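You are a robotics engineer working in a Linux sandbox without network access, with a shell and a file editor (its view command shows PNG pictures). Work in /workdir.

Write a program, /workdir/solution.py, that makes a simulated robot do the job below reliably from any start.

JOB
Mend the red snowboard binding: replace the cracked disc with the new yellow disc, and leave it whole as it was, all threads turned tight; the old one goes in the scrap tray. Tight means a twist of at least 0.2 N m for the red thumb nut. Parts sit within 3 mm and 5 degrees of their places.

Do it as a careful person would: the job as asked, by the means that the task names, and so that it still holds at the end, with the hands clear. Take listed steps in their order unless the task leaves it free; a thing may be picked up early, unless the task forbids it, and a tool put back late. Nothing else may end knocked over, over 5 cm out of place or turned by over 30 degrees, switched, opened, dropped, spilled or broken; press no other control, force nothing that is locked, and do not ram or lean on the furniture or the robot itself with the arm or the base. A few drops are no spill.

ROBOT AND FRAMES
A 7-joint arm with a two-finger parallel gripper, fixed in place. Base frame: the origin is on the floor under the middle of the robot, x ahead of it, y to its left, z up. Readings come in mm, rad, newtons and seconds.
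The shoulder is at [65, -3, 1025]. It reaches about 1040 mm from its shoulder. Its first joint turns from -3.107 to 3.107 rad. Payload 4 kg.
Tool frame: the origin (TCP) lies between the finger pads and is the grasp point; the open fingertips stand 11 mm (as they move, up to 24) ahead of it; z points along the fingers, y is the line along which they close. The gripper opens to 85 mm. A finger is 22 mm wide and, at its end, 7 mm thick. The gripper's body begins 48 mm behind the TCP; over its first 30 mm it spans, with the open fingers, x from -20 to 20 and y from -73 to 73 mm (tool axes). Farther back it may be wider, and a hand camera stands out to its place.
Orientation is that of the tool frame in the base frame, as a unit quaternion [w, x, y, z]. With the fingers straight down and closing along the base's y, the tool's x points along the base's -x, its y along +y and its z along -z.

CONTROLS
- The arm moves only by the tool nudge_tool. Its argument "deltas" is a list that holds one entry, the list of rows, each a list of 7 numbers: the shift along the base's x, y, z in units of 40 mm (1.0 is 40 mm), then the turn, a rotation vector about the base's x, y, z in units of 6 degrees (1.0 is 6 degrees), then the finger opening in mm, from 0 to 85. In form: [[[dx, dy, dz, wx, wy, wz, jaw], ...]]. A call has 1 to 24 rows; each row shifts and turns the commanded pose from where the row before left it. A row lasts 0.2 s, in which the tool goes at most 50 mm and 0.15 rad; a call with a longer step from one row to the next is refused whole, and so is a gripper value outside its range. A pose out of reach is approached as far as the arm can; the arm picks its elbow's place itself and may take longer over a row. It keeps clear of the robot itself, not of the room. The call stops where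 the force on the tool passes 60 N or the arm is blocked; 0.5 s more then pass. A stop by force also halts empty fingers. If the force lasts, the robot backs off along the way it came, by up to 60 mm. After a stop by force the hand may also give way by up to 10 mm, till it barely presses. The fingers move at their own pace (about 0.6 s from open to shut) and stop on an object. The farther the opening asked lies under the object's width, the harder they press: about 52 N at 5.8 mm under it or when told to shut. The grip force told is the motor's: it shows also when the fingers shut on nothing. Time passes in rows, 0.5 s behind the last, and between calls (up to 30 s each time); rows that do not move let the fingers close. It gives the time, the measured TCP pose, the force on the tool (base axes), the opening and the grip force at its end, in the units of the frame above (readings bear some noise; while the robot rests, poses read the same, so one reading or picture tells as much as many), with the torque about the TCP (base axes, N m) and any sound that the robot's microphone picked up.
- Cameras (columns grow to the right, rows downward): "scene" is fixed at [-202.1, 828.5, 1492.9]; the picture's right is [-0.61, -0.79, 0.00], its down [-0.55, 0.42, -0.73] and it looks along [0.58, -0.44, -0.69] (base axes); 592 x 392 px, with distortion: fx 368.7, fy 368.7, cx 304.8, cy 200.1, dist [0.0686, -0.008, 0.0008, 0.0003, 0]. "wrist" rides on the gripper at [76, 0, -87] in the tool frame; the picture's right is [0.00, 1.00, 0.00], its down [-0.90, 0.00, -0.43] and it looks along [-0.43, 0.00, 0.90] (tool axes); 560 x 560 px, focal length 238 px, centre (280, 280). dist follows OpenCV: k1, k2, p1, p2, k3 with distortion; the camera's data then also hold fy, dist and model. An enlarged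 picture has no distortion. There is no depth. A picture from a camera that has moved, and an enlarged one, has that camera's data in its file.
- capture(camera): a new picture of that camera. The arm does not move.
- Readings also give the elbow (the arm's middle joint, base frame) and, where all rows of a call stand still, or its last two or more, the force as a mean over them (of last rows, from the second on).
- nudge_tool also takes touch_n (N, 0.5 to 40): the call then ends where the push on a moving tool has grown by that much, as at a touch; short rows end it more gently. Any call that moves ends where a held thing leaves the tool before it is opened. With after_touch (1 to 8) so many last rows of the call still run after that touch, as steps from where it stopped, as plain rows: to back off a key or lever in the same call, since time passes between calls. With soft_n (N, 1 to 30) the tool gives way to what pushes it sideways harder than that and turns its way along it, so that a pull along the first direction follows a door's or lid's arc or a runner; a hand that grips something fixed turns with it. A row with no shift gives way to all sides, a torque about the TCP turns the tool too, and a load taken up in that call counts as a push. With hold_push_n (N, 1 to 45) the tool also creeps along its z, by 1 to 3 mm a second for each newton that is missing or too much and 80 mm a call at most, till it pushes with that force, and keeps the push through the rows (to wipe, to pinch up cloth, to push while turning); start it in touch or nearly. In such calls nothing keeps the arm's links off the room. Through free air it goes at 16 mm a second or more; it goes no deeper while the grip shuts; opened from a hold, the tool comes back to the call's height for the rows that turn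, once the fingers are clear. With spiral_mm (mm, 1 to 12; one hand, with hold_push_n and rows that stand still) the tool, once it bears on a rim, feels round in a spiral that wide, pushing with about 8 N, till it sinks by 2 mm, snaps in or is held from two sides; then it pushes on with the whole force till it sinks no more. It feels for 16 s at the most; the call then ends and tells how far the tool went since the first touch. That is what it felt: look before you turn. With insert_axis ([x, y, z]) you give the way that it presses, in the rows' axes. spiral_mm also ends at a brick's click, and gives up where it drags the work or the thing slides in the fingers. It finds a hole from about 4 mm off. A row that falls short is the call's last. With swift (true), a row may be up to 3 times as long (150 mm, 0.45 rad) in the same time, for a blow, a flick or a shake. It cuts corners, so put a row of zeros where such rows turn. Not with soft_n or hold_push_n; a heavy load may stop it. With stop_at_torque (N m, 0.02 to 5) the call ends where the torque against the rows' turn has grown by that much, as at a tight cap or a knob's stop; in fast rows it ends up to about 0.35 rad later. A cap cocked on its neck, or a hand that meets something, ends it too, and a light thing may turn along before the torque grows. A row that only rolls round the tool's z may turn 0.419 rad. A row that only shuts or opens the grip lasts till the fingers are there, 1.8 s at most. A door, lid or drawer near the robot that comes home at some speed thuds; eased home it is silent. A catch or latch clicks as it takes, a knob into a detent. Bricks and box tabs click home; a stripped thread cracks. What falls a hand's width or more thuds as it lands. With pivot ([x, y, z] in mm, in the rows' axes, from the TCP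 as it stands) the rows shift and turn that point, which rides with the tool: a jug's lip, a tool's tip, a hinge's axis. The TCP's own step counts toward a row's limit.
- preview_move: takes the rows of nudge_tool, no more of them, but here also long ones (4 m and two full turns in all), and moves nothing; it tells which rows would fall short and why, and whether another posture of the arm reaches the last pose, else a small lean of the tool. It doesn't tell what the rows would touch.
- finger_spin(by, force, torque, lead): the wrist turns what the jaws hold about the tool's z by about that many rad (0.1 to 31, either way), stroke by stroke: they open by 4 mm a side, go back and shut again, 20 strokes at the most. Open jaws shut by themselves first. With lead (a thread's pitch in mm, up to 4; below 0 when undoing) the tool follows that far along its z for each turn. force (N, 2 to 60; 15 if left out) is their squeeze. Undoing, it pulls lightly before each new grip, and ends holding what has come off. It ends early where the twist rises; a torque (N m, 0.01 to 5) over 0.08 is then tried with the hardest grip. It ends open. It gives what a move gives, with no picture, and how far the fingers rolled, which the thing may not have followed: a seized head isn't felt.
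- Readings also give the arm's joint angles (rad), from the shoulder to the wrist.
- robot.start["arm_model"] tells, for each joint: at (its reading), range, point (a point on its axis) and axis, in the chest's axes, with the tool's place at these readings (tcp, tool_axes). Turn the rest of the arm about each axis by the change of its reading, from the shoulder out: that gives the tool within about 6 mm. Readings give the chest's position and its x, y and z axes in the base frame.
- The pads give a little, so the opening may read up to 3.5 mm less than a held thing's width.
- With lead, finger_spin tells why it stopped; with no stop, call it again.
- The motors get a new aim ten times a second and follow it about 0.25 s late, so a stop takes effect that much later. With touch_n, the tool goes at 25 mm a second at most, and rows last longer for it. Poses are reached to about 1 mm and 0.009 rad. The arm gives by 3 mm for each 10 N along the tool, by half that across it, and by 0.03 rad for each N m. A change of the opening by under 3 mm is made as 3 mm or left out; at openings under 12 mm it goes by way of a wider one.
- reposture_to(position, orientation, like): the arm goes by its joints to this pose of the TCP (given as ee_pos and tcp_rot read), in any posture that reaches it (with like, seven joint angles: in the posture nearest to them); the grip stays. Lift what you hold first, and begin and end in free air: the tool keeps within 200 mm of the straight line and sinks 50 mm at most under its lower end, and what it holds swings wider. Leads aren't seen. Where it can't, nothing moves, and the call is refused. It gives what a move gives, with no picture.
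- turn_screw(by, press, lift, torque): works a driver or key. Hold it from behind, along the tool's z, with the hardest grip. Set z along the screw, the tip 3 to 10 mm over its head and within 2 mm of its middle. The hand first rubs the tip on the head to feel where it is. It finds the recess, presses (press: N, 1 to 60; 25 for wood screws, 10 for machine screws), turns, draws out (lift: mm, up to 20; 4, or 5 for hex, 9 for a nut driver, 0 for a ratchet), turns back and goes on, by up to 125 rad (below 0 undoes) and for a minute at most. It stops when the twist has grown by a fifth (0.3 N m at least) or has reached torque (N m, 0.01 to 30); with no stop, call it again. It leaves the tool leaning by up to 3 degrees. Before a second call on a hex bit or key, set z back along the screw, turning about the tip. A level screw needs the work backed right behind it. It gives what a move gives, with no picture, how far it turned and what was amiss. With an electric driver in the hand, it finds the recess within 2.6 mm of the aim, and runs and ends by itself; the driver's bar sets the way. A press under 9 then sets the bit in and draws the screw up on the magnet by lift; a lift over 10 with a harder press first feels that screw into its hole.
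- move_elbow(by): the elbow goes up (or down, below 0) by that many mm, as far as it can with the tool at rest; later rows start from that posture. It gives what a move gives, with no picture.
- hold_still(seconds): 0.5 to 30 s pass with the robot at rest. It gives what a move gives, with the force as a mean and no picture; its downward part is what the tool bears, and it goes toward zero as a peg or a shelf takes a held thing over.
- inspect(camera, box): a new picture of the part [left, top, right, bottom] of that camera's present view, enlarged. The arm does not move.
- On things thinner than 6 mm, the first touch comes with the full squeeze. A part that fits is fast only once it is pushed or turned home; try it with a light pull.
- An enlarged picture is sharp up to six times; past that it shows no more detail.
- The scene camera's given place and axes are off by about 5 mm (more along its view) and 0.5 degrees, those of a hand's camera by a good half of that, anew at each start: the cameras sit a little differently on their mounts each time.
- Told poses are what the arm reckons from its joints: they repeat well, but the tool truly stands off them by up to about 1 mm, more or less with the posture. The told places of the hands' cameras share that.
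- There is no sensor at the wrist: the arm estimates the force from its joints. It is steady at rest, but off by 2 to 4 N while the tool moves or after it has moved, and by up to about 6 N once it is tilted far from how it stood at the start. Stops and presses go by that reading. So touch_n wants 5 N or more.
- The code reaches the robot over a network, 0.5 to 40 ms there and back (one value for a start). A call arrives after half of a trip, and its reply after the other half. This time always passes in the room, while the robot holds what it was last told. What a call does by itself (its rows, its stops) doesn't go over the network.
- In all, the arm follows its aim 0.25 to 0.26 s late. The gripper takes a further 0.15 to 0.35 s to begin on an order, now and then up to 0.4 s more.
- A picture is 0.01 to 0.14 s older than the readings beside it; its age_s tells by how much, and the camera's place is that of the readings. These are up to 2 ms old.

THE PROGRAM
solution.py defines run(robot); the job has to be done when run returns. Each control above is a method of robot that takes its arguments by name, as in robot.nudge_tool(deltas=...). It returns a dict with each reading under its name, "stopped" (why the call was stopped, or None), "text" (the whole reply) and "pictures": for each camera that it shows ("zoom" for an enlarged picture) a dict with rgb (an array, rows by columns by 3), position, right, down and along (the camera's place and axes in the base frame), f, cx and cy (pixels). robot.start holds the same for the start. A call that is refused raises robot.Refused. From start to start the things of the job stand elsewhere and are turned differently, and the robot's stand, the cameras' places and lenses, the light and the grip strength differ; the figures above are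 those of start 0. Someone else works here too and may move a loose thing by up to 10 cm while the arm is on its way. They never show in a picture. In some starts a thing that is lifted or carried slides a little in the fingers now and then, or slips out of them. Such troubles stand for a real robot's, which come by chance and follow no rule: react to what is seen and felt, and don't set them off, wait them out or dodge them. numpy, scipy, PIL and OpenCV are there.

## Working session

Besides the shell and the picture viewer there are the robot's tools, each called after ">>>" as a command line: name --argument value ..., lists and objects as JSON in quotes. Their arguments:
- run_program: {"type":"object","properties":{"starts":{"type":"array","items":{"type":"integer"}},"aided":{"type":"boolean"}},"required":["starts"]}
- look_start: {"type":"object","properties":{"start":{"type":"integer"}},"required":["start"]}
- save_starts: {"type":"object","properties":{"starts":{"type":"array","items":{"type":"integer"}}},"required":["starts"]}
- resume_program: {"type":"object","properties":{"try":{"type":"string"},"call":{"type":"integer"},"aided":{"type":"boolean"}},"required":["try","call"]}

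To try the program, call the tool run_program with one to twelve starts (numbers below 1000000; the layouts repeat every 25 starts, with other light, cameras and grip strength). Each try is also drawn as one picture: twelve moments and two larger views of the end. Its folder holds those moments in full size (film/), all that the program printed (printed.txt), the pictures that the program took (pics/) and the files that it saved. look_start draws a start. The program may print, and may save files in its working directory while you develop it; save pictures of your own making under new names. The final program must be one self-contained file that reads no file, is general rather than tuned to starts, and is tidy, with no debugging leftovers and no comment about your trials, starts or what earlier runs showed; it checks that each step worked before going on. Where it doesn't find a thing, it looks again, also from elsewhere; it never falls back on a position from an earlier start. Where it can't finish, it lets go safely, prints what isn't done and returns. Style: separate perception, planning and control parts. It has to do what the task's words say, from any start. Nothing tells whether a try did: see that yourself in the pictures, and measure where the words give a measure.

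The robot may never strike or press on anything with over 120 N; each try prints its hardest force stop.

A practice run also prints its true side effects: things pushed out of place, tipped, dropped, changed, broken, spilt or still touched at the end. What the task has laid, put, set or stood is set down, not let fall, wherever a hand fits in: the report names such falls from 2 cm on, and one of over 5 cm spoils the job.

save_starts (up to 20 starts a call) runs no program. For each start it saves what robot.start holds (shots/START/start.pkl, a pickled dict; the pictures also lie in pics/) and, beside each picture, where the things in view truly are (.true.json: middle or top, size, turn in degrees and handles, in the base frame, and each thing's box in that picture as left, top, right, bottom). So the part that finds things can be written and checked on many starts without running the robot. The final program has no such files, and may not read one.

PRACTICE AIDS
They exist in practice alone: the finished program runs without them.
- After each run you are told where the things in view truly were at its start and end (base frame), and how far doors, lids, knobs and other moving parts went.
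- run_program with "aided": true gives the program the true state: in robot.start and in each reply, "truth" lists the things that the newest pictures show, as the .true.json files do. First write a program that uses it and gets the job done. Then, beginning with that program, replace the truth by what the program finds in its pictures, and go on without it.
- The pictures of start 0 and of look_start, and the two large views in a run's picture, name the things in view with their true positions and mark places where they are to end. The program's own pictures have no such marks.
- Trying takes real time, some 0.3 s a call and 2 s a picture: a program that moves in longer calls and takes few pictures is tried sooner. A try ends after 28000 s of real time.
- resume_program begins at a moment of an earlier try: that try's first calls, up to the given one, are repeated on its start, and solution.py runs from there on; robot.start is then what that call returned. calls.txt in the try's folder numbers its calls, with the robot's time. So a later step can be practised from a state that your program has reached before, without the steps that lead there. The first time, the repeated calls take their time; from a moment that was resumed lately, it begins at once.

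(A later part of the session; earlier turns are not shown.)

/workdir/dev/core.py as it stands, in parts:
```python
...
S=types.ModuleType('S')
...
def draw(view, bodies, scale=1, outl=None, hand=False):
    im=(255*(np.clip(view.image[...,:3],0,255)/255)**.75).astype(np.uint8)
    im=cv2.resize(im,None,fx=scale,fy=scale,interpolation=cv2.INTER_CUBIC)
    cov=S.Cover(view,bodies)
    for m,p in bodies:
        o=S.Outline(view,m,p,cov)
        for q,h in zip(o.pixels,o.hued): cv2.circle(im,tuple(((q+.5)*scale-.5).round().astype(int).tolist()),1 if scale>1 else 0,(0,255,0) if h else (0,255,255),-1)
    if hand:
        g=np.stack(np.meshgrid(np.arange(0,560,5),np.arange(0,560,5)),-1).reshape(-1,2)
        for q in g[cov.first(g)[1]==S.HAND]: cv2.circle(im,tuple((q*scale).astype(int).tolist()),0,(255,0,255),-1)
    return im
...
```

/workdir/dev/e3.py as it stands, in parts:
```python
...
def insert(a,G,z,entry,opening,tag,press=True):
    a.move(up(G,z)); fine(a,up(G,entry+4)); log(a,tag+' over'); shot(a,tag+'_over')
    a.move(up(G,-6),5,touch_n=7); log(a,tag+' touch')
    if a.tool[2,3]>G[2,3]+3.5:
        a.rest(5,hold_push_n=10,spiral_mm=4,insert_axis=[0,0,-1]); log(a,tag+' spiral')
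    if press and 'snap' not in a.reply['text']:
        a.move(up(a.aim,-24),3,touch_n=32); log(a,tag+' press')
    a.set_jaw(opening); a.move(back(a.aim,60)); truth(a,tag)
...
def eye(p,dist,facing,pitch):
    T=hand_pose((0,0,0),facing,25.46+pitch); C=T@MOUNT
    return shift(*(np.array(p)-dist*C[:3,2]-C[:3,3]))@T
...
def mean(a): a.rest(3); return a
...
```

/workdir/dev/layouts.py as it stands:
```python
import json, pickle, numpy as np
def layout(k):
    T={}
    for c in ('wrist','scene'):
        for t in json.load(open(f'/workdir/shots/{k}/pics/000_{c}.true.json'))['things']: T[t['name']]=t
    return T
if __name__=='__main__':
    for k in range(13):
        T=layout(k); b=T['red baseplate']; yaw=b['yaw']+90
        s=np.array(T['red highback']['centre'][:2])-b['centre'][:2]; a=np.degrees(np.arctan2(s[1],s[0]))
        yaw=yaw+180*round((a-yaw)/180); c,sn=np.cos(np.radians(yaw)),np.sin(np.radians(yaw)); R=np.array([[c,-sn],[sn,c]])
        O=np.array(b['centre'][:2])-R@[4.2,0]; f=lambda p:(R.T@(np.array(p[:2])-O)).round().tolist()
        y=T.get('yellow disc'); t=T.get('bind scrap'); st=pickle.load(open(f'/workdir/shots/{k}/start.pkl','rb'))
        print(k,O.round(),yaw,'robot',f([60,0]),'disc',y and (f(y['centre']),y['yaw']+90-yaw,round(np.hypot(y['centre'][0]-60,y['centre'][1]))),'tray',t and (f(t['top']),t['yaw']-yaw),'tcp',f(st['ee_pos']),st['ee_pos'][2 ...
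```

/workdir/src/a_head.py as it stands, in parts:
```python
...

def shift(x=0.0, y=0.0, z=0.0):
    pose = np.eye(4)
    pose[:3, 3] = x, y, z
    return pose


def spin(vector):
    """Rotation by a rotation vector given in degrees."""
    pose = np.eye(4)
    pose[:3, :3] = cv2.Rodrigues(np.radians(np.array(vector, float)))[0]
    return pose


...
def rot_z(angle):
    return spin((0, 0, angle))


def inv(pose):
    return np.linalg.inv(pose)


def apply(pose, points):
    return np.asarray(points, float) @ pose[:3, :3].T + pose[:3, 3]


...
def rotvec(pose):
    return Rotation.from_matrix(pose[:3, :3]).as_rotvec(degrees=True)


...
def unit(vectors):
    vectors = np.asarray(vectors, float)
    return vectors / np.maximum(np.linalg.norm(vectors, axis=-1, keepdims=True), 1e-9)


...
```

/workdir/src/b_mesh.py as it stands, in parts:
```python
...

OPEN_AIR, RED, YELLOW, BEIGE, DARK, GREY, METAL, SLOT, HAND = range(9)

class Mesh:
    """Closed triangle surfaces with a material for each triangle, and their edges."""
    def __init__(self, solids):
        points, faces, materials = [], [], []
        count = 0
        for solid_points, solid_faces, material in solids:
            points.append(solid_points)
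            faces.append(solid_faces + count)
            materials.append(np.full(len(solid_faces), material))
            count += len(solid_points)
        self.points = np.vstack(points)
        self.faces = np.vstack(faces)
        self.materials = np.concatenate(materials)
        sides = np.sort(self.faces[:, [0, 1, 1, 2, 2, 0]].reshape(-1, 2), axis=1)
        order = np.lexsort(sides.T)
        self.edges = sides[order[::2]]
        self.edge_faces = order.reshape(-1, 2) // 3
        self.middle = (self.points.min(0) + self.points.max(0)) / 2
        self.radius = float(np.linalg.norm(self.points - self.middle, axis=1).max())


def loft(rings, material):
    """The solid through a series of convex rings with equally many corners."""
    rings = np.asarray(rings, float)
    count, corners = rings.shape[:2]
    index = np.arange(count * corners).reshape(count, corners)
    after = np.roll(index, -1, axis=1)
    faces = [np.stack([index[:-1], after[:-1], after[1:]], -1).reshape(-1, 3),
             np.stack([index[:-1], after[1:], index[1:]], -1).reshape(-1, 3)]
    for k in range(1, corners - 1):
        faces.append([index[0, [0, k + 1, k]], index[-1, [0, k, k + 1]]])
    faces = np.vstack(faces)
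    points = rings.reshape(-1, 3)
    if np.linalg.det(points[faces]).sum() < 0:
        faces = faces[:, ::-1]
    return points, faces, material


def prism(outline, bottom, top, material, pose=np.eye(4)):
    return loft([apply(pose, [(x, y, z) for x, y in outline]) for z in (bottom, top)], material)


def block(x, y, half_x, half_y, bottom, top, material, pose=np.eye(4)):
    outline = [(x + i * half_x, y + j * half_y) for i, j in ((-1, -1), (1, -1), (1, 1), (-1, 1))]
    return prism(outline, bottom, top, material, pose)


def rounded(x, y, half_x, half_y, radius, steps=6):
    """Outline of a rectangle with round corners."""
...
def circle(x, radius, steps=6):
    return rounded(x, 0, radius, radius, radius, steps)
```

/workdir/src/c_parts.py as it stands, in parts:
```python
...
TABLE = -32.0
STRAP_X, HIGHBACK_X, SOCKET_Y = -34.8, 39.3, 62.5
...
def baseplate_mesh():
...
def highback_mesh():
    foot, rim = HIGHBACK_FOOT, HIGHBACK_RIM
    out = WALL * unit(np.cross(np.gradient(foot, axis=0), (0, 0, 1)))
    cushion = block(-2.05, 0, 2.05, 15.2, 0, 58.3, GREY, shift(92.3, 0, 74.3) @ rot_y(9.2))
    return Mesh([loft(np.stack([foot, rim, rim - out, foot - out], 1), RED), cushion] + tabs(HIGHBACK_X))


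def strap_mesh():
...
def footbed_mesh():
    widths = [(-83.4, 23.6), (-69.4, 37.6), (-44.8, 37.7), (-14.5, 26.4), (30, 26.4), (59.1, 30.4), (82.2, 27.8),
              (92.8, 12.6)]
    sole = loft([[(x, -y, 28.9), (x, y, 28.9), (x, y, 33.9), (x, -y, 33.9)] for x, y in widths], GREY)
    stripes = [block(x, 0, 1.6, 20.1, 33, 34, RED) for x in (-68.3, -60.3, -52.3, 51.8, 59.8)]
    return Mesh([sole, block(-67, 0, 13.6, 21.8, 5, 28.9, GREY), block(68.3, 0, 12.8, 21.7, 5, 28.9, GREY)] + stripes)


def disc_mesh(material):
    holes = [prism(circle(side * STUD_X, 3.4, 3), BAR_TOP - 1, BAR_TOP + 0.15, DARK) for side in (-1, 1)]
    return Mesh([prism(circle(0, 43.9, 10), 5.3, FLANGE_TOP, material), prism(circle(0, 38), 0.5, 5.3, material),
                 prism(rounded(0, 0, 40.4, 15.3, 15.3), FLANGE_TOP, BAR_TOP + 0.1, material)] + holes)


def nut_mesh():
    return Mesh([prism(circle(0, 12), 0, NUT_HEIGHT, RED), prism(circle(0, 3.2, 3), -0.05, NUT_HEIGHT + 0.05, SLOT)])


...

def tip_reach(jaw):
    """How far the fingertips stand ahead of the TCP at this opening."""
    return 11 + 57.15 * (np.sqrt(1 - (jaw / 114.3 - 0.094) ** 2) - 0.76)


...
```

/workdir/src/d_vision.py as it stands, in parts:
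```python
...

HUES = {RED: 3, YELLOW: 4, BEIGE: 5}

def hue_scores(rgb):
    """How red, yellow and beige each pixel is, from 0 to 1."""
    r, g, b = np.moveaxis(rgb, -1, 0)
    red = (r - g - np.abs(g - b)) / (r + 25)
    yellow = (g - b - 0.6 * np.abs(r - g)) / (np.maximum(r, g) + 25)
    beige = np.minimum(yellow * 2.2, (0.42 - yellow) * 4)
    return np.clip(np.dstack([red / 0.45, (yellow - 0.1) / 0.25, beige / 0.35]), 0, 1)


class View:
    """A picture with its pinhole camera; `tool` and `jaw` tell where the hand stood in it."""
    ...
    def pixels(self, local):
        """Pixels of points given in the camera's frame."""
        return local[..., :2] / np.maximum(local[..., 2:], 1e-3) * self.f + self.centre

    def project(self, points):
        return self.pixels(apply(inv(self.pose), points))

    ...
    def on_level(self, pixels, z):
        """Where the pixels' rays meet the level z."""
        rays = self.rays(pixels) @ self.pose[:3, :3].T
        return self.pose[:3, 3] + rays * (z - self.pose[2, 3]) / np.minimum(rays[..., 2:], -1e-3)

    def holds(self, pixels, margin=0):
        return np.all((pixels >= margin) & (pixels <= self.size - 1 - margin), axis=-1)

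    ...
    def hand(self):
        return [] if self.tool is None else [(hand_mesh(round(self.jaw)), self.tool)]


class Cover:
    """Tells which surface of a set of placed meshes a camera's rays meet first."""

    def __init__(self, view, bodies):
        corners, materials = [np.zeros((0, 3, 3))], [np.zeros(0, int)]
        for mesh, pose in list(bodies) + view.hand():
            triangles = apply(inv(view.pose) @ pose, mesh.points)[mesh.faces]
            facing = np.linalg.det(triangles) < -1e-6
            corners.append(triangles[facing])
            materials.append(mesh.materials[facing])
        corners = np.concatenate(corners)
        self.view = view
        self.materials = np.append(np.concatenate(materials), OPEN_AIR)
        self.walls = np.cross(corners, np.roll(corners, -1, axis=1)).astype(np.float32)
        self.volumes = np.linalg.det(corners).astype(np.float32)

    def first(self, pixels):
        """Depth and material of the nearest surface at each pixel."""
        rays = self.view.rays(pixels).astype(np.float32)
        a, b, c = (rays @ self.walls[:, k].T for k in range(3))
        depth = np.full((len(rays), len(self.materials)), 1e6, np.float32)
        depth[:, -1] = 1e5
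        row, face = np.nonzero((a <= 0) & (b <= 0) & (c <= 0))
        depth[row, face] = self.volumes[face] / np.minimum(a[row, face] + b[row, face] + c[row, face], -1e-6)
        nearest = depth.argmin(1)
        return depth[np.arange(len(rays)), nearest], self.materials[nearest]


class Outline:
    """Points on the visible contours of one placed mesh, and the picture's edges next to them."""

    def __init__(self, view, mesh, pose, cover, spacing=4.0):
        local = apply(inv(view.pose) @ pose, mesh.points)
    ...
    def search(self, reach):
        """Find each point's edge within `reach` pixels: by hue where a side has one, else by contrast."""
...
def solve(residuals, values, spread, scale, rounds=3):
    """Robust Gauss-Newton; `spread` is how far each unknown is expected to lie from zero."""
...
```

View /workdir/pics/m.png

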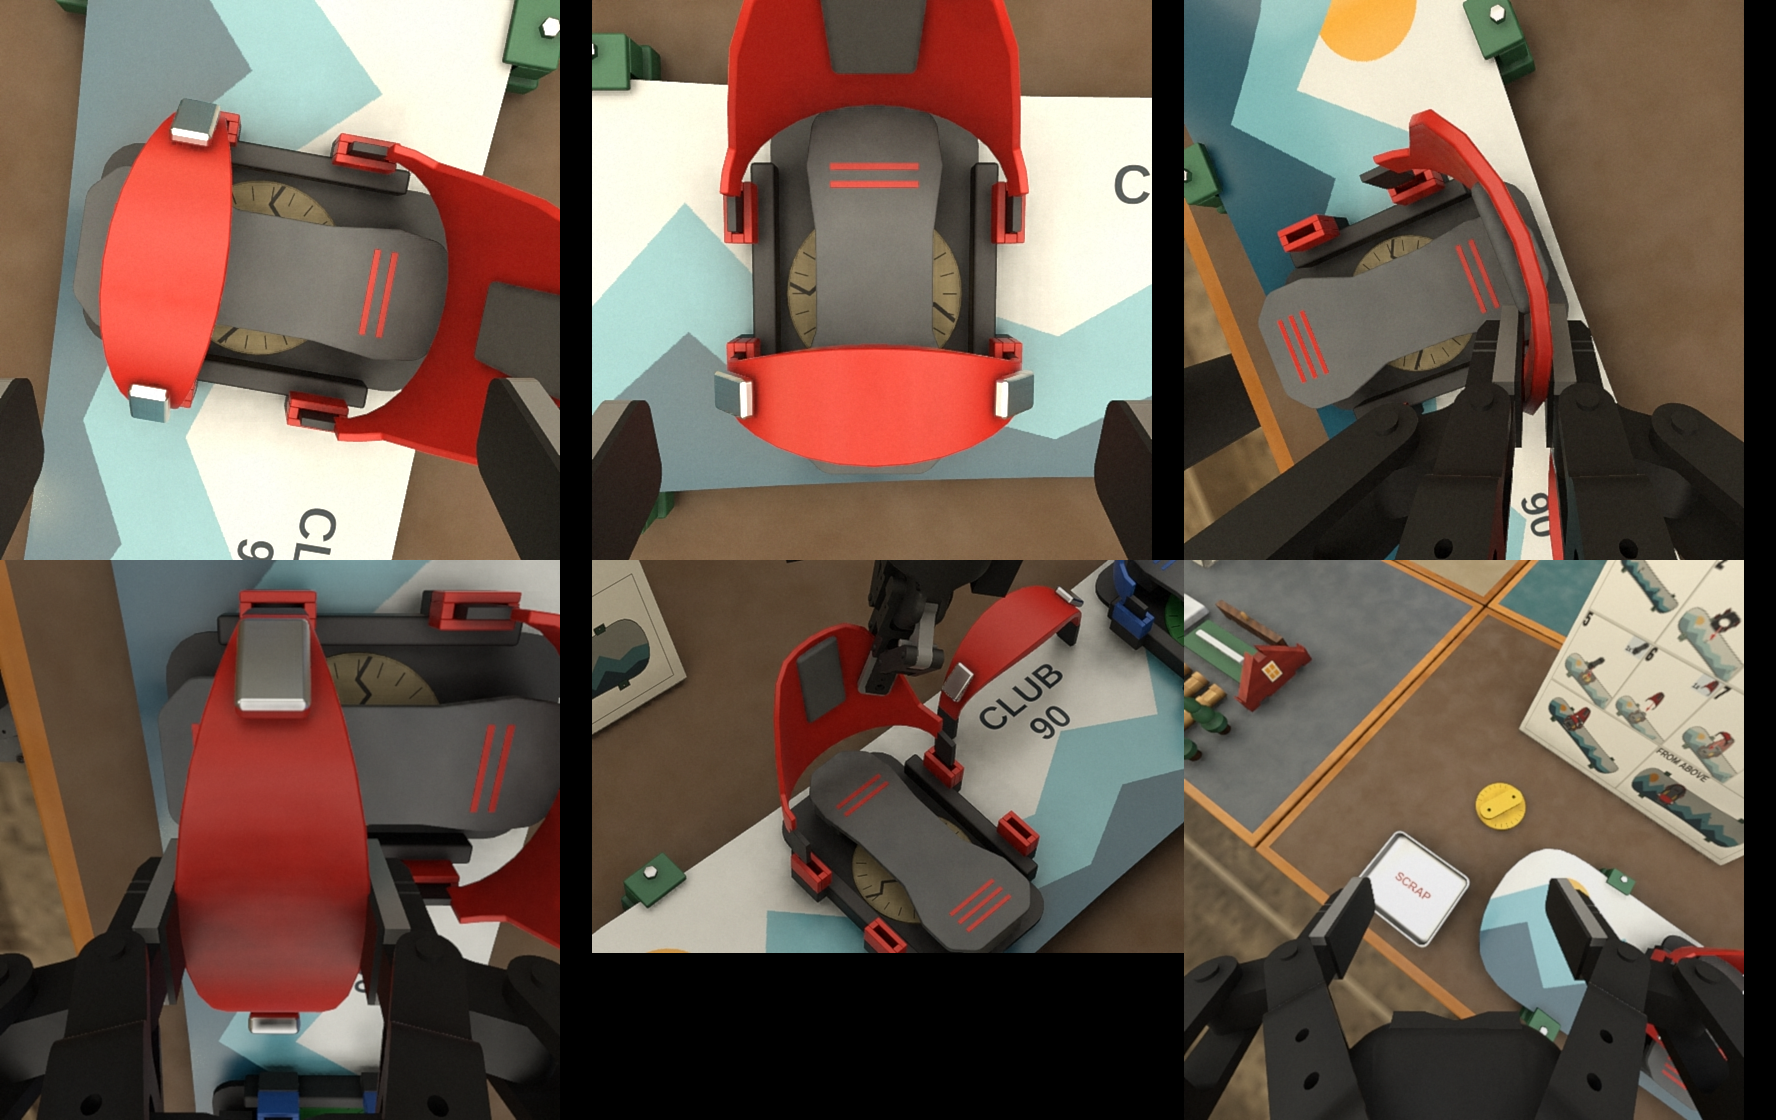

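```bash
cd /workdir
python3 - <<'E'
import re
s=open('src/b_mesh.py').read()
s=s.replace("OPEN_AIR, RED, YELLOW, BEIGE, DARK, GREY, METAL, SLOT, HAND = range(9)","OPEN_AIR, RED, YELLOW, BEIGE, PALE, DARK, GREY, METAL, SLOT, DECK, HAND = range(11)")
s=s.replace("        points, faces, materials = [], [], []\n        count = 0\n","        self.solids = solids\n        points, faces, materials = [], [], []\n        count = 0\n")
s=s.replace('''def loft(''','''def joined(bodies):
    """One mesh made of several placed ones."""
    return Mesh([(apply(pose, points), faces, material)
                 for mesh, pose in bodies for points, faces, material in mesh.solids])


def loft(''')
open('src/b_mesh.py','w').write(s)
s=open('src/a_head.py').read()
s=s.replace('''def inv(pose):''','''def screw(values):
    """The pose made of a shift and a rotation vector, six numbers in all."""
    return shift(*values[:3]) @ spin(values[3:])


def inv(pose):''')
s=s.replace('''def shift(x=0.0''','''HOME = np.eye(4)


def shift(x=0.0''')
open('src/a_head.py','w').write(s)
s=open('src/c_parts.py').read()
s=s.replace('''def tip_reach''','''def tray_mesh():
    return Mesh([prism(rounded(0, 0, 73, 60.5, 10, 2), 0, 22, PALE)])


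def bench_mesh():
    """The snowboard with its painted sun and its clamps, and the bulk of the blue binding."""
    sections = [(-520, 0, 112), (-160, 0, 98.5), (185, 0, 112), (230, 6, 110), (270, 16, 92), (300, 25, 58), (315, 30, 15)]
    solids = [loft([[(-x, y, TABLE), (x, y, TABLE), (x, y, z), (-x, y, z)] for y, z, x in sections], DECK),
              prism(circle(0, 37), 0, 1.5, YELLOW, shift(43, 190, 0)),
              block(4, -320, 91, 69, 0, 34, DECK), block(STRAP_X, -320, 22, 65, 0, 94, DECK),
              block(85, -320, 22, 55, 0, 137, DECK), block(55, -320, 25, 65, 0, 60, DECK)]
    return Mesh(solids + [block(side * 118, 140, 14, 18, TABLE, 12, DECK) for side in (-1, 1)])


def tip_reach''')
open('src/c_parts.py','w').write(s)
s=open('src/d_vision.py').read()
s=s.replace("HUES = {RED: 3, YELLOW: 4, BEIGE: 5}","HUES = {RED: 3, YELLOW: 4, BEIGE: 5, PALE: 6}")
s=s.replace('''How red, yellow and beige each''','''How red, yellow, beige and pale each''')
s=s.replace('''    return np.clip(np.dstack([red / 0.45, (yellow - 0.1) / 0.25, beige / 0.35]), 0, 1)''','''    light = np.maximum(np.maximum(r, g), b)
    pale = np.minimum((np.minimum(np.minimum(r, g), b) / (light + 1) - 0.74) / 0.1, (light - 100) / 40)
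    return np.clip(np.dstack([red / 0.45, (yellow - 0.1) / 0.25, beige / 0.35, pale]), 0, 1)''')
s=s.replace('''    def __init__(self, view, bodies):
        corners, materials = [np.zeros((0, 3, 3))], [np.zeros(0, int)]
        for mesh, pose in list(bodies) + view.hand():''','''    def __init__(self, view, bodies):
        corners, materials = [np.zeros((0, 3, 3))], [np.zeros(0, int)]
        for mesh, pose in bodies:''')
s=s.replace('''        return depth[np.arange(len(rays)), nearest], self.materials[nearest]
''','''        return depth[np.arange(len(rays)), nearest], self.materials[nearest]

    def chart(self, grid):
        """The material seen at each point of a grid of pixels."""
        parts = np.array_split(grid.reshape(-1, 2), grid.size // 8000 + 1)
        return np.concatenate([self.first(part)[1] for part in parts]).reshape(grid.shape[:2])
''')
s=s.replace('''    def holds(self''','''    def scale(self, point):
        """Pixels per mm at that point."""
        return self.f / max(apply(inv(self.pose), point)[2], 20)

    def holds(self''')
s=s.rstrip('\n')+'''


def fit(views, mesh, pose, others, spread, reach, pivot=None, camera_spread=None):
    """Move a mesh from `pose` until its outlines lie on the pictures' edges, up to `reach` mm away.

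    `spread` tells how far it may shift and turn in the frame `pivot`; with `camera_spread` the
    views' camera is moved on its mount as well.  Gives the pose, the share of the outline that
    agrees, and the camera's correction.
    """
    pivot = shift(*apply(pose, mesh.middle)) if pivot is None else pivot
    relative, cameras = inv(pivot) @ pose, [view.pose for view in views]
    spread = np.concatenate([spread, camera_spread or []])
    values = np.zeros(len(spread))

    def split(values):
        return pivot @ screw(values[:6]) @ relative, screw(values[6:]) if camera_spread else HOME

    def misses(values):
        pose, mount = split(values)
        return np.concatenate([outline.misses(inv(camera @ mount) @ pose)[outline.found]
                               for outline, camera in zip(outlines, cameras)])

    reaches = [reach * 0.6 ** step for step in range(12) if reach * 0.6 ** step > 1] + [1, 1]
    for reach in reaches:
        outlines, widths = [], []
        for view in views:
            widths.append(max(3.0, reach * view.scale(pivot[:3, 3])))
            cover = Cover(view, [(mesh, pose)] + others + view.hand())
            outlines.append(Outline(view, mesh, pose, cover).search(widths[-1]))
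        if sum(outline.found.sum() for outline in outlines) < 12:
            return pose, 0.0, HOME
        values = solve(misses, values, spread, max(widths) / 4)
        pose, mount = split(values)
        for view, camera in zip(views, cameras):
            view.pose = camera @ mount
    agrees = [(outline.found & (np.abs(outline.misses(inv(view.pose) @ pose)) < width / 2))[outline.hued]
              for outline, view, width in zip(outlines, views, widths)]
    agrees = np.concatenate(agrees)
    return pose, float(agrees.sum() / (len(agrees) + 5)), mount


def pixel_grid(middle, pitch, count):
    steps = np.arange(-count, count + 1) * pitch
    return np.stack(np.meshgrid(middle[0] + steps, middle[1] + steps), -1)


def grown(mask, radius):
    disc = cv2.getStructuringElement(cv2.MORPH_ELLIPSE, (2 * radius + 1,) * 2)
    return cv2.dilate(mask.astype(np.uint8), disc).astype(np.float32)


def unexplained(view, material, others, grid, pitch):
    """On a grid of pixels: the hue that neither known things nor the hand account for, and where one can tell."""
    chart = Cover(view, others + view.hand()).chart(grid)
    known = np.isin(chart, (material, HAND, DECK) if material == PALE else (material, HAND))
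    clear = (1 - grown(known, 1)) * view.holds(grid)
    hue = cv2.GaussianBlur(view.hue(material), (0, 0), max(pitch / 2.5, 0.3))
    return cv2.remap(hue, grid.astype(np.float32), None, cv2.INTER_LINEAR) * clear, clear


def spots(view, mesh, material, others, level, allowed, count=4):
    """Points at about that level where the view shows most of the hue unexplained."""
    pitch = 3
    grid = pixel_grid(view.size / 2, pitch, view.size.max() // (2 * pitch))
    hue = unexplained(view, material, others, grid, pitch)[0]
    points = view.on_level(grid, level)
    hue = np.where(allowed(points) & (hue > 0.45), hue, 0)
    found = []
    for _ in range(count):
        row, column = np.unravel_index(cv2.GaussianBlur(hue, (0, 0), 3).argmax(), hue.shape)
        near = np.linalg.norm(points - points[row, column], axis=2) < mesh.radius
        if hue[near].sum() < 2:
            break
        found.append(np.average(points[near], axis=0, weights=hue[near]))
        hue[near] = 0
    return found


class Matcher:
    """Slides the picture of a mesh over the hue that one view shows round a point."""

    def __init__(self, view, mesh, material, others, point):
        self.view, self.mesh, self.material, self.point = view, mesh, material, point
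        self.pitch = max(1.25 * mesh.radius * view.scale(point) / 36, 0.7)
        self.count = int(1.25 * mesh.radius * view.scale(point) / self.pitch) + 4
        self.grid = pixel_grid(view.project(point), self.pitch, 2 * self.count)
        self.hue, self.clear = unexplained(view, material, others, self.grid, self.pitch)

    def best(self, turn):
        """For the mesh turned this way: the best likeness, 0 to 1, and the ray on which its middle then lies."""
        inner = slice(self.count, -self.count)
        pose = shift(*self.point) @ turn @ shift(*-self.mesh.middle)
        chart = Cover(self.view, [(self.mesh, pose)]).chart(self.grid[inner, inner])
        shape = cv2.GaussianBlur((chart == self.material).astype(np.float32), (0, 0), 0.6)
        shared, shown, round_it = (cv2.matchTemplate(image, template, cv2.TM_CCORR) for image, template in (
            (self.hue, shape), (self.clear, shape), (self.hue, grown(chart != OPEN_AIR, 4))))
        likeness = 2 * shared / (0.75 * shown + 0.25 * shape.sum() + round_it + 3)
        row, column = np.unravel_index(likeness.argmax(), likeness.shape)
        ray = self.view.pose[:3, :3] @ self.view.rays(self.grid[row + self.count, column + self.count])
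        return float(likeness[row, column]), unit(ray)


def guesses(views, mesh, material, others, point, turns, level=None):
    """Poses near a point for each of the turns, the likeliest first; `level` is the height of the mesh's middle."""
    matchers = [Matcher(view, mesh, material, others, point) for view in views]
    found = []
    for turn in turns:
        scores, rays = zip(*(matcher.best(turn) for matcher in matchers))
        across = [np.eye(3) - np.outer(ray, ray) for ray in rays]
        upright = np.diag([0, 0, 1e-3 if level is None else 1e3])
        middle = np.linalg.solve(sum(across) + upright, sum(plane @ view.pose[:3, 3] for plane, view in zip(across, views))
                                 + upright @ (0, 0, point[2] if level is None else level))
        found.append((float(np.mean(scores)), shift(*middle) @ turn @ shift(*-mesh.middle)))
    return sorted(found, key=lambda guess: -guess[0])
'''
open('src/d_vision.py','w').write(s)
s=open('dev/core.py').read()
s=s.replace("cov=S.Cover(view,bodies)","cov=S.Cover(view,list(bodies)+view.hand())")
s+='''
MOUNT=np.eye(4); MOUNT[:3,:3]=np.array([[0,1,0],[-.9029,0,-.4299],[-.4299,0,.9029]]).T; MOUNT[:3,3]=76.3,0,-86.8
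def told(pic):
    C=np.eye(4); C[:3,:3]=np.array([pic['right'],pic['down'],pic['along']]).T; C[:3,3]=pic['position']; return C
def load(f,mount=MOUNT,frame=np.eye(4),balance=(1,1,1)):
    d=pickle.load(open(f,'rb')); T=S.inv(frame)@d['tool']
    scene=d['pic']['rgb'].shape[0]!=560
    v=S.View(d['pic'],S.inv(d['frame']@frame)@told(d['pic']) if scene else T@mount,balance,T,d['jaw']); v.d=d; return v
def pp(P): return f"{P[:3,3].round(2)} {S.rotvec(P).round(2)}"
'''
open('dev/core.py','w').write(s)
E
cat > /tmp/t.py <<'E'
import sys,time; sys.path.insert(0,'/workdir/dev')
from core import *
import layouts
I=np.eye(4)
WH=S.joined([(S.baseplate_mesh(),I),(S.strap_mesh(),I),(S.highback_mesh(),I),(S.footbed_mesh(),I),(S.disc_mesh(S.BEIGE),I)]+[(S.nut_mesh(),S.shift(x,0,17)) for x in (-25,25)])
ims=[]
for k in range(13):
    st=pickle.load(open(f'shots/{k}/start.pkl','rb')); p=st['pictures']['scene']; v=S.View(p,told(p)); t=time.time()
    T=layouts.layout(k)['red baseplate']; true=S.shift(*T['centre'][:2],772)@S.rot_z(T['yaw']+90)@S.shift(-4.2,0,0)
    sp=S.spots(v,WH,S.RED,[],772+70,lambda P:np.hypot(P[...,0]-60,P[...,1])<900)
    out=[]
    for q in sp:
        g=S.guesses([v],WH,S.RED,[],q,[S.rot_z(a) for a in range(0,360,15)],772+WH.middle[2]); out.append(g[0])
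    out.sort(key=lambda g:-g[0]); P,q,_=S.fit([v],WH,out[0][1],[],[20,20,.1,.01,.01,10],8)
    print(k,[round(o[0],2) for o in out],pp(S.inv(true)@out[0][1]),'fit',pp(S.inv(true)@P),round(q,2),round(time.time()-t,1))
E
python3 /tmp/t.py
```

```text
0 [0.73, 0.7] [  5.98 -14.33   0.  ] [0. 0. 0.] fit [  7.43 -16.48   0.  ] [-0.   -0.    0.32] 0.85 2.3
1 [0.75, 0.73] [-20.    7.6   0. ] [0. 0. 0.] fit [-17.52   7.61  -0.  ] [-0.    0.    1.04] 0.74 1.7
2 [0.74, 0.73] [25.06 16.3   0.  ] [0. 0. 0.] fit [23.98 16.66  0.  ] [ 0.   -0.    0.72] 0.75 1.7
3 [0.78, 0.78, 0.76] [-5.    8.89  0.  ] [0. 0. 0.] fit [-4.7  11.87 -0.  ] [0.   0.   0.23] 0.82 2.5
4 [0.79, 0.74] [ 0.76 -7.72  0.  ] [0. 0. 0.] fit [ 3.21 -8.18  0.  ] [-0.    0.   -0.14] 0.8 1.8
5 [0.76, 0.75] [-4.78  9.97  0.  ] [0. 0. 0.] fit [-4.66 12.48 -0.  ] [ 0.    0.   -0.16] 0.79 1.6
6 [0.75, 0.72] [ 0.64 -1.91  0.  ] [0. 0. 0.] fit [ 0.73  0.83 -0.  ] [ 0.   -0.   -0.22] 0.84 1.8
7 [0.75, 0.74, 0.72] [ 0.66 -7.2   0.  ] [0. 0. 0.] fit [-0.19 -4.69  0.  ] [0.   0.   0.23] 0.76 2.7
8 [0.73, 0.72] [2.44 0.17 0.  ] [0. 0. 0.] fit [ 2.68 -1.58 -0.  ] [-0.    0.   -0.32] 0.67 2.1
9 [0.78, 0.75, 0.53] [-11.1  -12.43   0.  ] [0. 0. 0.] fit [-11.19 -10.65  -0.  ] [-0.    0.   -0.13] 0.73 2.7
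10 [0.74, 0.73] [ -5.84 -12.54   0.  ] [0. 0. 0.] fit [ -6.43 -10.67  -0.  ] [-0.    0.    0.42] 0.67 1.7
11 [0.77, 0.75] [-2.57  9.34  0.  ] [0. 0. 0.] fit [-1.34 12.03 -0.  ] [ 0.    0.   -0.13] 0.83 1.9
12 [0.72, 0.71] [6.36 2.91 0.  ] [0. 0. 0.] fit [ 6.07  1.88 -0.  ] [0.   0.   0.62] 0.79 2.0
```

```bash
cd /workdir; ls; wc -l src/* dev/*.py; cat src/a_head.py src/b_mesh.py
```

```text
dev
pics
runs
shots
solution.py
src
start0
   89 src/a_head.py
   74 src/b_mesh.py
  105 src/c_parts.py
  294 src/d_vision.py
   38 src/f_plan.py
   72 src/g_arm.py
   54 dev/ba.py
   31 dev/core.py
   10 dev/e1.py
   86 dev/e2.py
  107 dev/e3.py
   20 dev/exp.py
   64 dev/fitshape.py
   14 dev/layouts.py
  108 dev/lib.py
  108 dev/lib_old.py
   39 dev/meas.py
    8 dev/mont.py
   48 dev/shapes.py
 1369 total
"""Replace the cracked disc of the red snowboard binding by the yellow one.

Lengths are in mm, angles in degrees, poses are 4 x 4 matrices.  The bench frame has its origin
on the board's top under the middle of the disc, x toward the heel, y toward the nose and z up.
Each part is modelled in that frame as it sits in the whole binding, so "in place" is the identity.
"""
import cv2
import numpy as np
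from scipy.interpolate import CubicSpline
from scipy.spatial.transform import Rotation


class Trouble(Exception):
    """A step did not work and could not be put right."""


# ================================================================ geometry

HOME = np.eye(4)


def shift(x=0.0, y=0.0, z=0.0):
    pose = np.eye(4)
    pose[:3, 3] = x, y, z
    return pose


def spin(vector):
    """Rotation by a rotation vector given in degrees."""
    pose = np.eye(4)
    pose[:3, :3] = cv2.Rodrigues(np.radians(np.array(vector, float)))[0]
    return pose


def rot_x(angle):
    return spin((angle, 0, 0))


def rot_y(angle):
    return spin((0, angle, 0))


def rot_z(angle):
    return spin((0, 0, angle))


def screw(values):
    """The pose made of a shift and a rotation vector, six numbers in all."""
    return shift(*values[:3]) @ spin(values[3:])


def inv(pose):
    return np.linalg.inv(pose)


def apply(pose, points):
    return np.asarray(points, float) @ pose[:3, :3].T + pose[:3, 3]


def about(point, turn):
    """The rotation `turn` made about a point."""
    return shift(*point) @ turn @ shift(*-np.asarray(point, float))


def rotvec(pose):
    return Rotation.from_matrix(pose[:3, :3]).as_rotvec(degrees=True)


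def length(vector):
    return float(np.linalg.norm(vector))


def unit(vectors):
    vectors = np.asarray(vectors, float)
    return vectors / np.maximum(np.linalg.norm(vectors, axis=-1, keepdims=True), 1e-9)


def heading(vector):
    return float(np.degrees(np.arctan2(vector[1], vector[0])))


def tilt_of(pose):
    return float(np.degrees(np.arccos(np.clip(pose[2, 2], -1, 1))))


def wrap(angle, period=360):
    return (angle + period / 2) % period - period / 2


# ================================================================ shapes of the parts

OPEN_AIR, RED, YELLOW, BEIGE, PALE, DARK, GREY, METAL, SLOT, DECK, HAND = range(11)


class Mesh:
    """Closed triangle surfaces with a material for each triangle, and their edges."""

    def __init__(self, solids):
        self.solids = solids
        points, faces, materials = [], [], []
        count = 0
        for solid_points, solid_faces, material in solids:
            points.append(solid_points)
            faces.append(solid_faces + count)
            materials.append(np.full(len(solid_faces), material))
            count += len(solid_points)
        self.points = np.vstack(points)
        self.faces = np.vstack(faces)
        self.materials = np.concatenate(materials)
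        sides = np.sort(self.faces[:, [0, 1, 1, 2, 2, 0]].reshape(-1, 2), axis=1)
        order = np.lexsort(sides.T)
        self.edges = sides[order[::2]]
        self.edge_faces = order.reshape(-1, 2) // 3
        self.middle = (self.points.min(0) + self.points.max(0)) / 2
        self.radius = float(np.linalg.norm(self.points - self.middle, axis=1).max())


def joined(bodies):
    """One mesh made of several placed ones."""
    return Mesh([(apply(pose, points), faces, material)
                 for mesh, pose in bodies for points, faces, material in mesh.solids])


def loft(rings, material):
    """The solid through a series of convex rings with equally many corners."""
    rings = np.asarray(rings, float)
    count, corners = rings.shape[:2]
    index = np.arange(count * corners).reshape(count, corners)
    after = np.roll(index, -1, axis=1)
    faces = [np.stack([index[:-1], after[:-1], after[1:]], -1).reshape(-1, 3),
             np.stack([index[:-1], after[1:], index[1:]], -1).reshape(-1, 3)]
    for k in range(1, corners - 1):
        faces.append([index[0, [0, k + 1, k]], index[-1, [0, k, k + 1]]])
    faces = np.vstack(faces)
    points = rings.reshape(-1, 3)
    if np.linalg.det(points[faces]).sum() < 0:
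        faces = faces[:, ::-1]
    return points, faces, material


def prism(outline, bottom, top, material, pose=np.eye(4)):
    return loft([apply(pose, [(x, y, z) for x, y in outline]) for z in (bottom, top)], material)


def block(x, y, half_x, half_y, bottom, top, material, pose=np.eye(4)):
    outline = [(x + i * half_x, y + j * half_y) for i, j in ((-1, -1), (1, -1), (1, 1), (-1, 1))]
    return prism(outline, bottom, top, material, pose)


def rounded(x, y, half_x, half_y, radius, steps=6):
    """Outline of a rectangle with round corners."""
    outline = []
    for quarter, (i, j) in enumerate(((1, 1), (-1, 1), (-1, -1), (1, -1))):
        for angle in np.radians(90 * quarter + 90 * (np.arange(steps) + 0.5) / steps):
            outline.append((x + i * (half_x - radius) + radius * np.cos(angle),
                            y + j * (half_y - radius) + radius * np.sin(angle)))
    return outline


def circle(x, radius, steps=6):
    return rounded(x, 0, radius, radius, radius, steps)
```

```bash
cd /workdir; cat src/c_parts.py
```

```text
def mirrored(rows):
    """A series of points from the plane y = 0 outward, completed by its mirror image."""
    rows = np.array(rows, float)
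    return np.vstack([rows[:0:-1] * (1, -1, 1), rows])


TABLE = -32.0
STRAP_X, HIGHBACK_X, SOCKET_Y = -34.8, 39.3, 62.5
STUD_X, FLANGE_TOP, BAR_TOP, NUT_HEIGHT, PITCH = 25.0, 7.7, 17.0, 10.0, 1.0
WALL = 3.9
HIGHBACK_FOOT = mirrored([(90.4, 0, 35.5), (89.4, 12.7, 35.5), (86.7, 25.8, 35.5), (81.8, 37.8, 35.5),
                          (75.7, 47.9, 35.5), (68.2, 55.7, 35.5), (58.8, 61.8, 35.5), (46.8, 64.2, 35.5)])
HIGHBACK_RIM = mirrored([(106.4, 0, 136.6), (105.2, 12.7, 136.6), (101.8, 24.7, 136.2), (94.5, 36.7, 128.4),
                         (83.9, 47.1, 105.9), (68.4, 57.4, 67.8), (62.4, 60.5, 58.2), (45.8, 64.7, 55.8)])


def tabs(x):
    return [block(x, side * SOCKET_Y, 8.8, 1.8, 18.2, 44.2, DARK) for side in (-1, 1)]


def baseplate_mesh():
    solids = [prism(rounded(4.2, 0, 90.4, 52.3, 21.2, 4), 0, 5, DARK)]
    for side in (-1, 1):
        solids.append(block(2.2, side * 53.8, 61.5, 5.7, 5, 17, DARK))
        for x in (STRAP_X, HIGHBACK_X):
            solids += [block(x, side * SOCKET_Y, 13.8, 6.3, 17.8, 32.8, RED),
                       block(x, side * SOCKET_Y, 9.7, 2.6, 31.8, 32.85, SLOT),
                       block(x, side * SOCKET_Y, 13.8, 6.3, 5, 17.8, DARK)]
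    for x in (-64.2, 68.2):
        solids.append(loft([[(u, v, z) for u, v in circle(x, radius, 3)]
                            for z, radius in ((5, 4), (10.6, 4), (14, 1.9))], RED))
    return Mesh(solids)


def highback_mesh():
    foot, rim = HIGHBACK_FOOT, HIGHBACK_RIM
    out = WALL * unit(np.cross(np.gradient(foot, axis=0), (0, 0, 1)))
    cushion = block(-2.05, 0, 2.05, 15.2, 0, 58.3, GREY, shift(92.3, 0, 74.3) @ rot_y(9.2))
    return Mesh([loft(np.stack([foot, rim, rim - out, foot - out], 1), RED), cushion] + tabs(HIGHBACK_X))


def strap_mesh():
    knots = mirrored([(22.2, 0, 93.9), (21.2, 16.5, 92.4), (18.8, 31.8, 87.8), (15.6, 44.6, 80.6),
                      (12.5, 54.9, 70.9), (9.5, 62.2, 57.5), (8.7, 64.5, 44.3)])
    edge = CubicSpline(np.arange(13), knots)(np.linspace(0, 12, 25))
    half, arch = edge * (1, 0, 0), edge * (0, 1, 1) + (STRAP_X, 0, 0)
    inward = 7.1 * unit(np.cross(np.gradient(arch, axis=0), (1, 0, 0)))
    band = loft(np.stack([arch - half, arch + half, arch + half + inward, arch - half + inward], 1), RED)
    buckles = [block(0, 0, 6.8, 11.3, -2.3, 2.3, METAL, shift(STRAP_X, side * 55.9, 73.9) @ rot_x(-side * 49.1))
               for side in (-1, 1)]
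    return Mesh([band] + buckles + tabs(STRAP_X))


def footbed_mesh():
    widths = [(-83.4, 23.6), (-69.4, 37.6), (-44.8, 37.7), (-14.5, 26.4), (30, 26.4), (59.1, 30.4), (82.2, 27.8),
              (92.8, 12.6)]
    sole = loft([[(x, -y, 28.9), (x, y, 28.9), (x, y, 33.9), (x, -y, 33.9)] for x, y in widths], GREY)
    stripes = [block(x, 0, 1.6, 20.1, 33, 34, RED) for x in (-68.3, -60.3, -52.3, 51.8, 59.8)]
    return Mesh([sole, block(-67, 0, 13.6, 21.8, 5, 28.9, GREY), block(68.3, 0, 12.8, 21.7, 5, 28.9, GREY)] + stripes)


def disc_mesh(material):
    holes = [prism(circle(side * STUD_X, 3.4, 3), BAR_TOP - 1, BAR_TOP + 0.15, DARK) for side in (-1, 1)]
    return Mesh([prism(circle(0, 43.9, 10), 5.3, FLANGE_TOP, material), prism(circle(0, 38), 0.5, 5.3, material),
                 prism(rounded(0, 0, 40.4, 15.3, 15.3), FLANGE_TOP, BAR_TOP + 0.1, material)] + holes)


def nut_mesh():
    return Mesh([prism(circle(0, 12), 0, NUT_HEIGHT, RED), prism(circle(0, 3.2, 3), -0.05, NUT_HEIGHT + 0.05, SLOT)])


def studs_mesh():
    return Mesh([prism(circle(side * STUD_X, 2.6, 3), 0, 23, METAL) for side in (-1, 1)])


def tray_mesh():
    return Mesh([prism(rounded(0, 0, 73, 60.5, 10, 2), 0, 22, PALE)])


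def bench_mesh():
    """The snowboard with its painted sun and its clamps, and the bulk of the blue binding."""
    sections = [(-520, 0, 112), (-160, 0, 98.5), (185, 0, 112), (230, 6, 110), (270, 16, 92), (300, 25, 58), (315, 30, 15)]
    solids = [loft([[(-x, y, TABLE), (x, y, TABLE), (x, y, z), (-x, y, z)] for y, z, x in sections], DECK),
              prism(circle(0, 37), 0, 1.5, YELLOW, shift(43, 190, 0)),
              block(4, -320, 91, 69, 0, 34, DECK), block(STRAP_X, -320, 22, 65, 0, 94, DECK),
              block(85, -320, 22, 55, 0, 137, DECK), block(55, -320, 25, 65, 0, 60, DECK)]
    return Mesh(solids + [block(side * 118, 140, 14, 18, TABLE, 12, DECK) for side in (-1, 1)])


def tip_reach(jaw):
    """How far the fingertips stand ahead of the TCP at this opening."""
    return 11 + 57.15 * (np.sqrt(1 - (jaw / 114.3 - 0.094) ** 2) - 0.76)


def hand_mesh(jaw):
    """A generous outline of the gripper in the tool frame, to tell what it hides."""
    y, z = jaw / 2, tip_reach(jaw)
    solids = [block(0, 0, 24, 40, -100, -47, HAND)]
    for side in (-1, 1):
        solids.append(block(0, side * (y + 4), 12, 4.5, z - 39, z + 1, HAND))
        links = [(z - 6, 9, y + 6, y + 14), (z - 28, 15, y + 5, y + 23), (z - 38, 21, y + 4, y + 34),
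                 (-62, 21, min(y + 4, 5), max(y + 36, 62)), (-100, 21, 5, 75)]
        solids.append(loft([[(-x, side * a, h), (x, side * a, h), (x, side * b, h), (-x, side * b, h)]
                            for h, x, a, b in links], HAND))
    return Mesh(solids)
```

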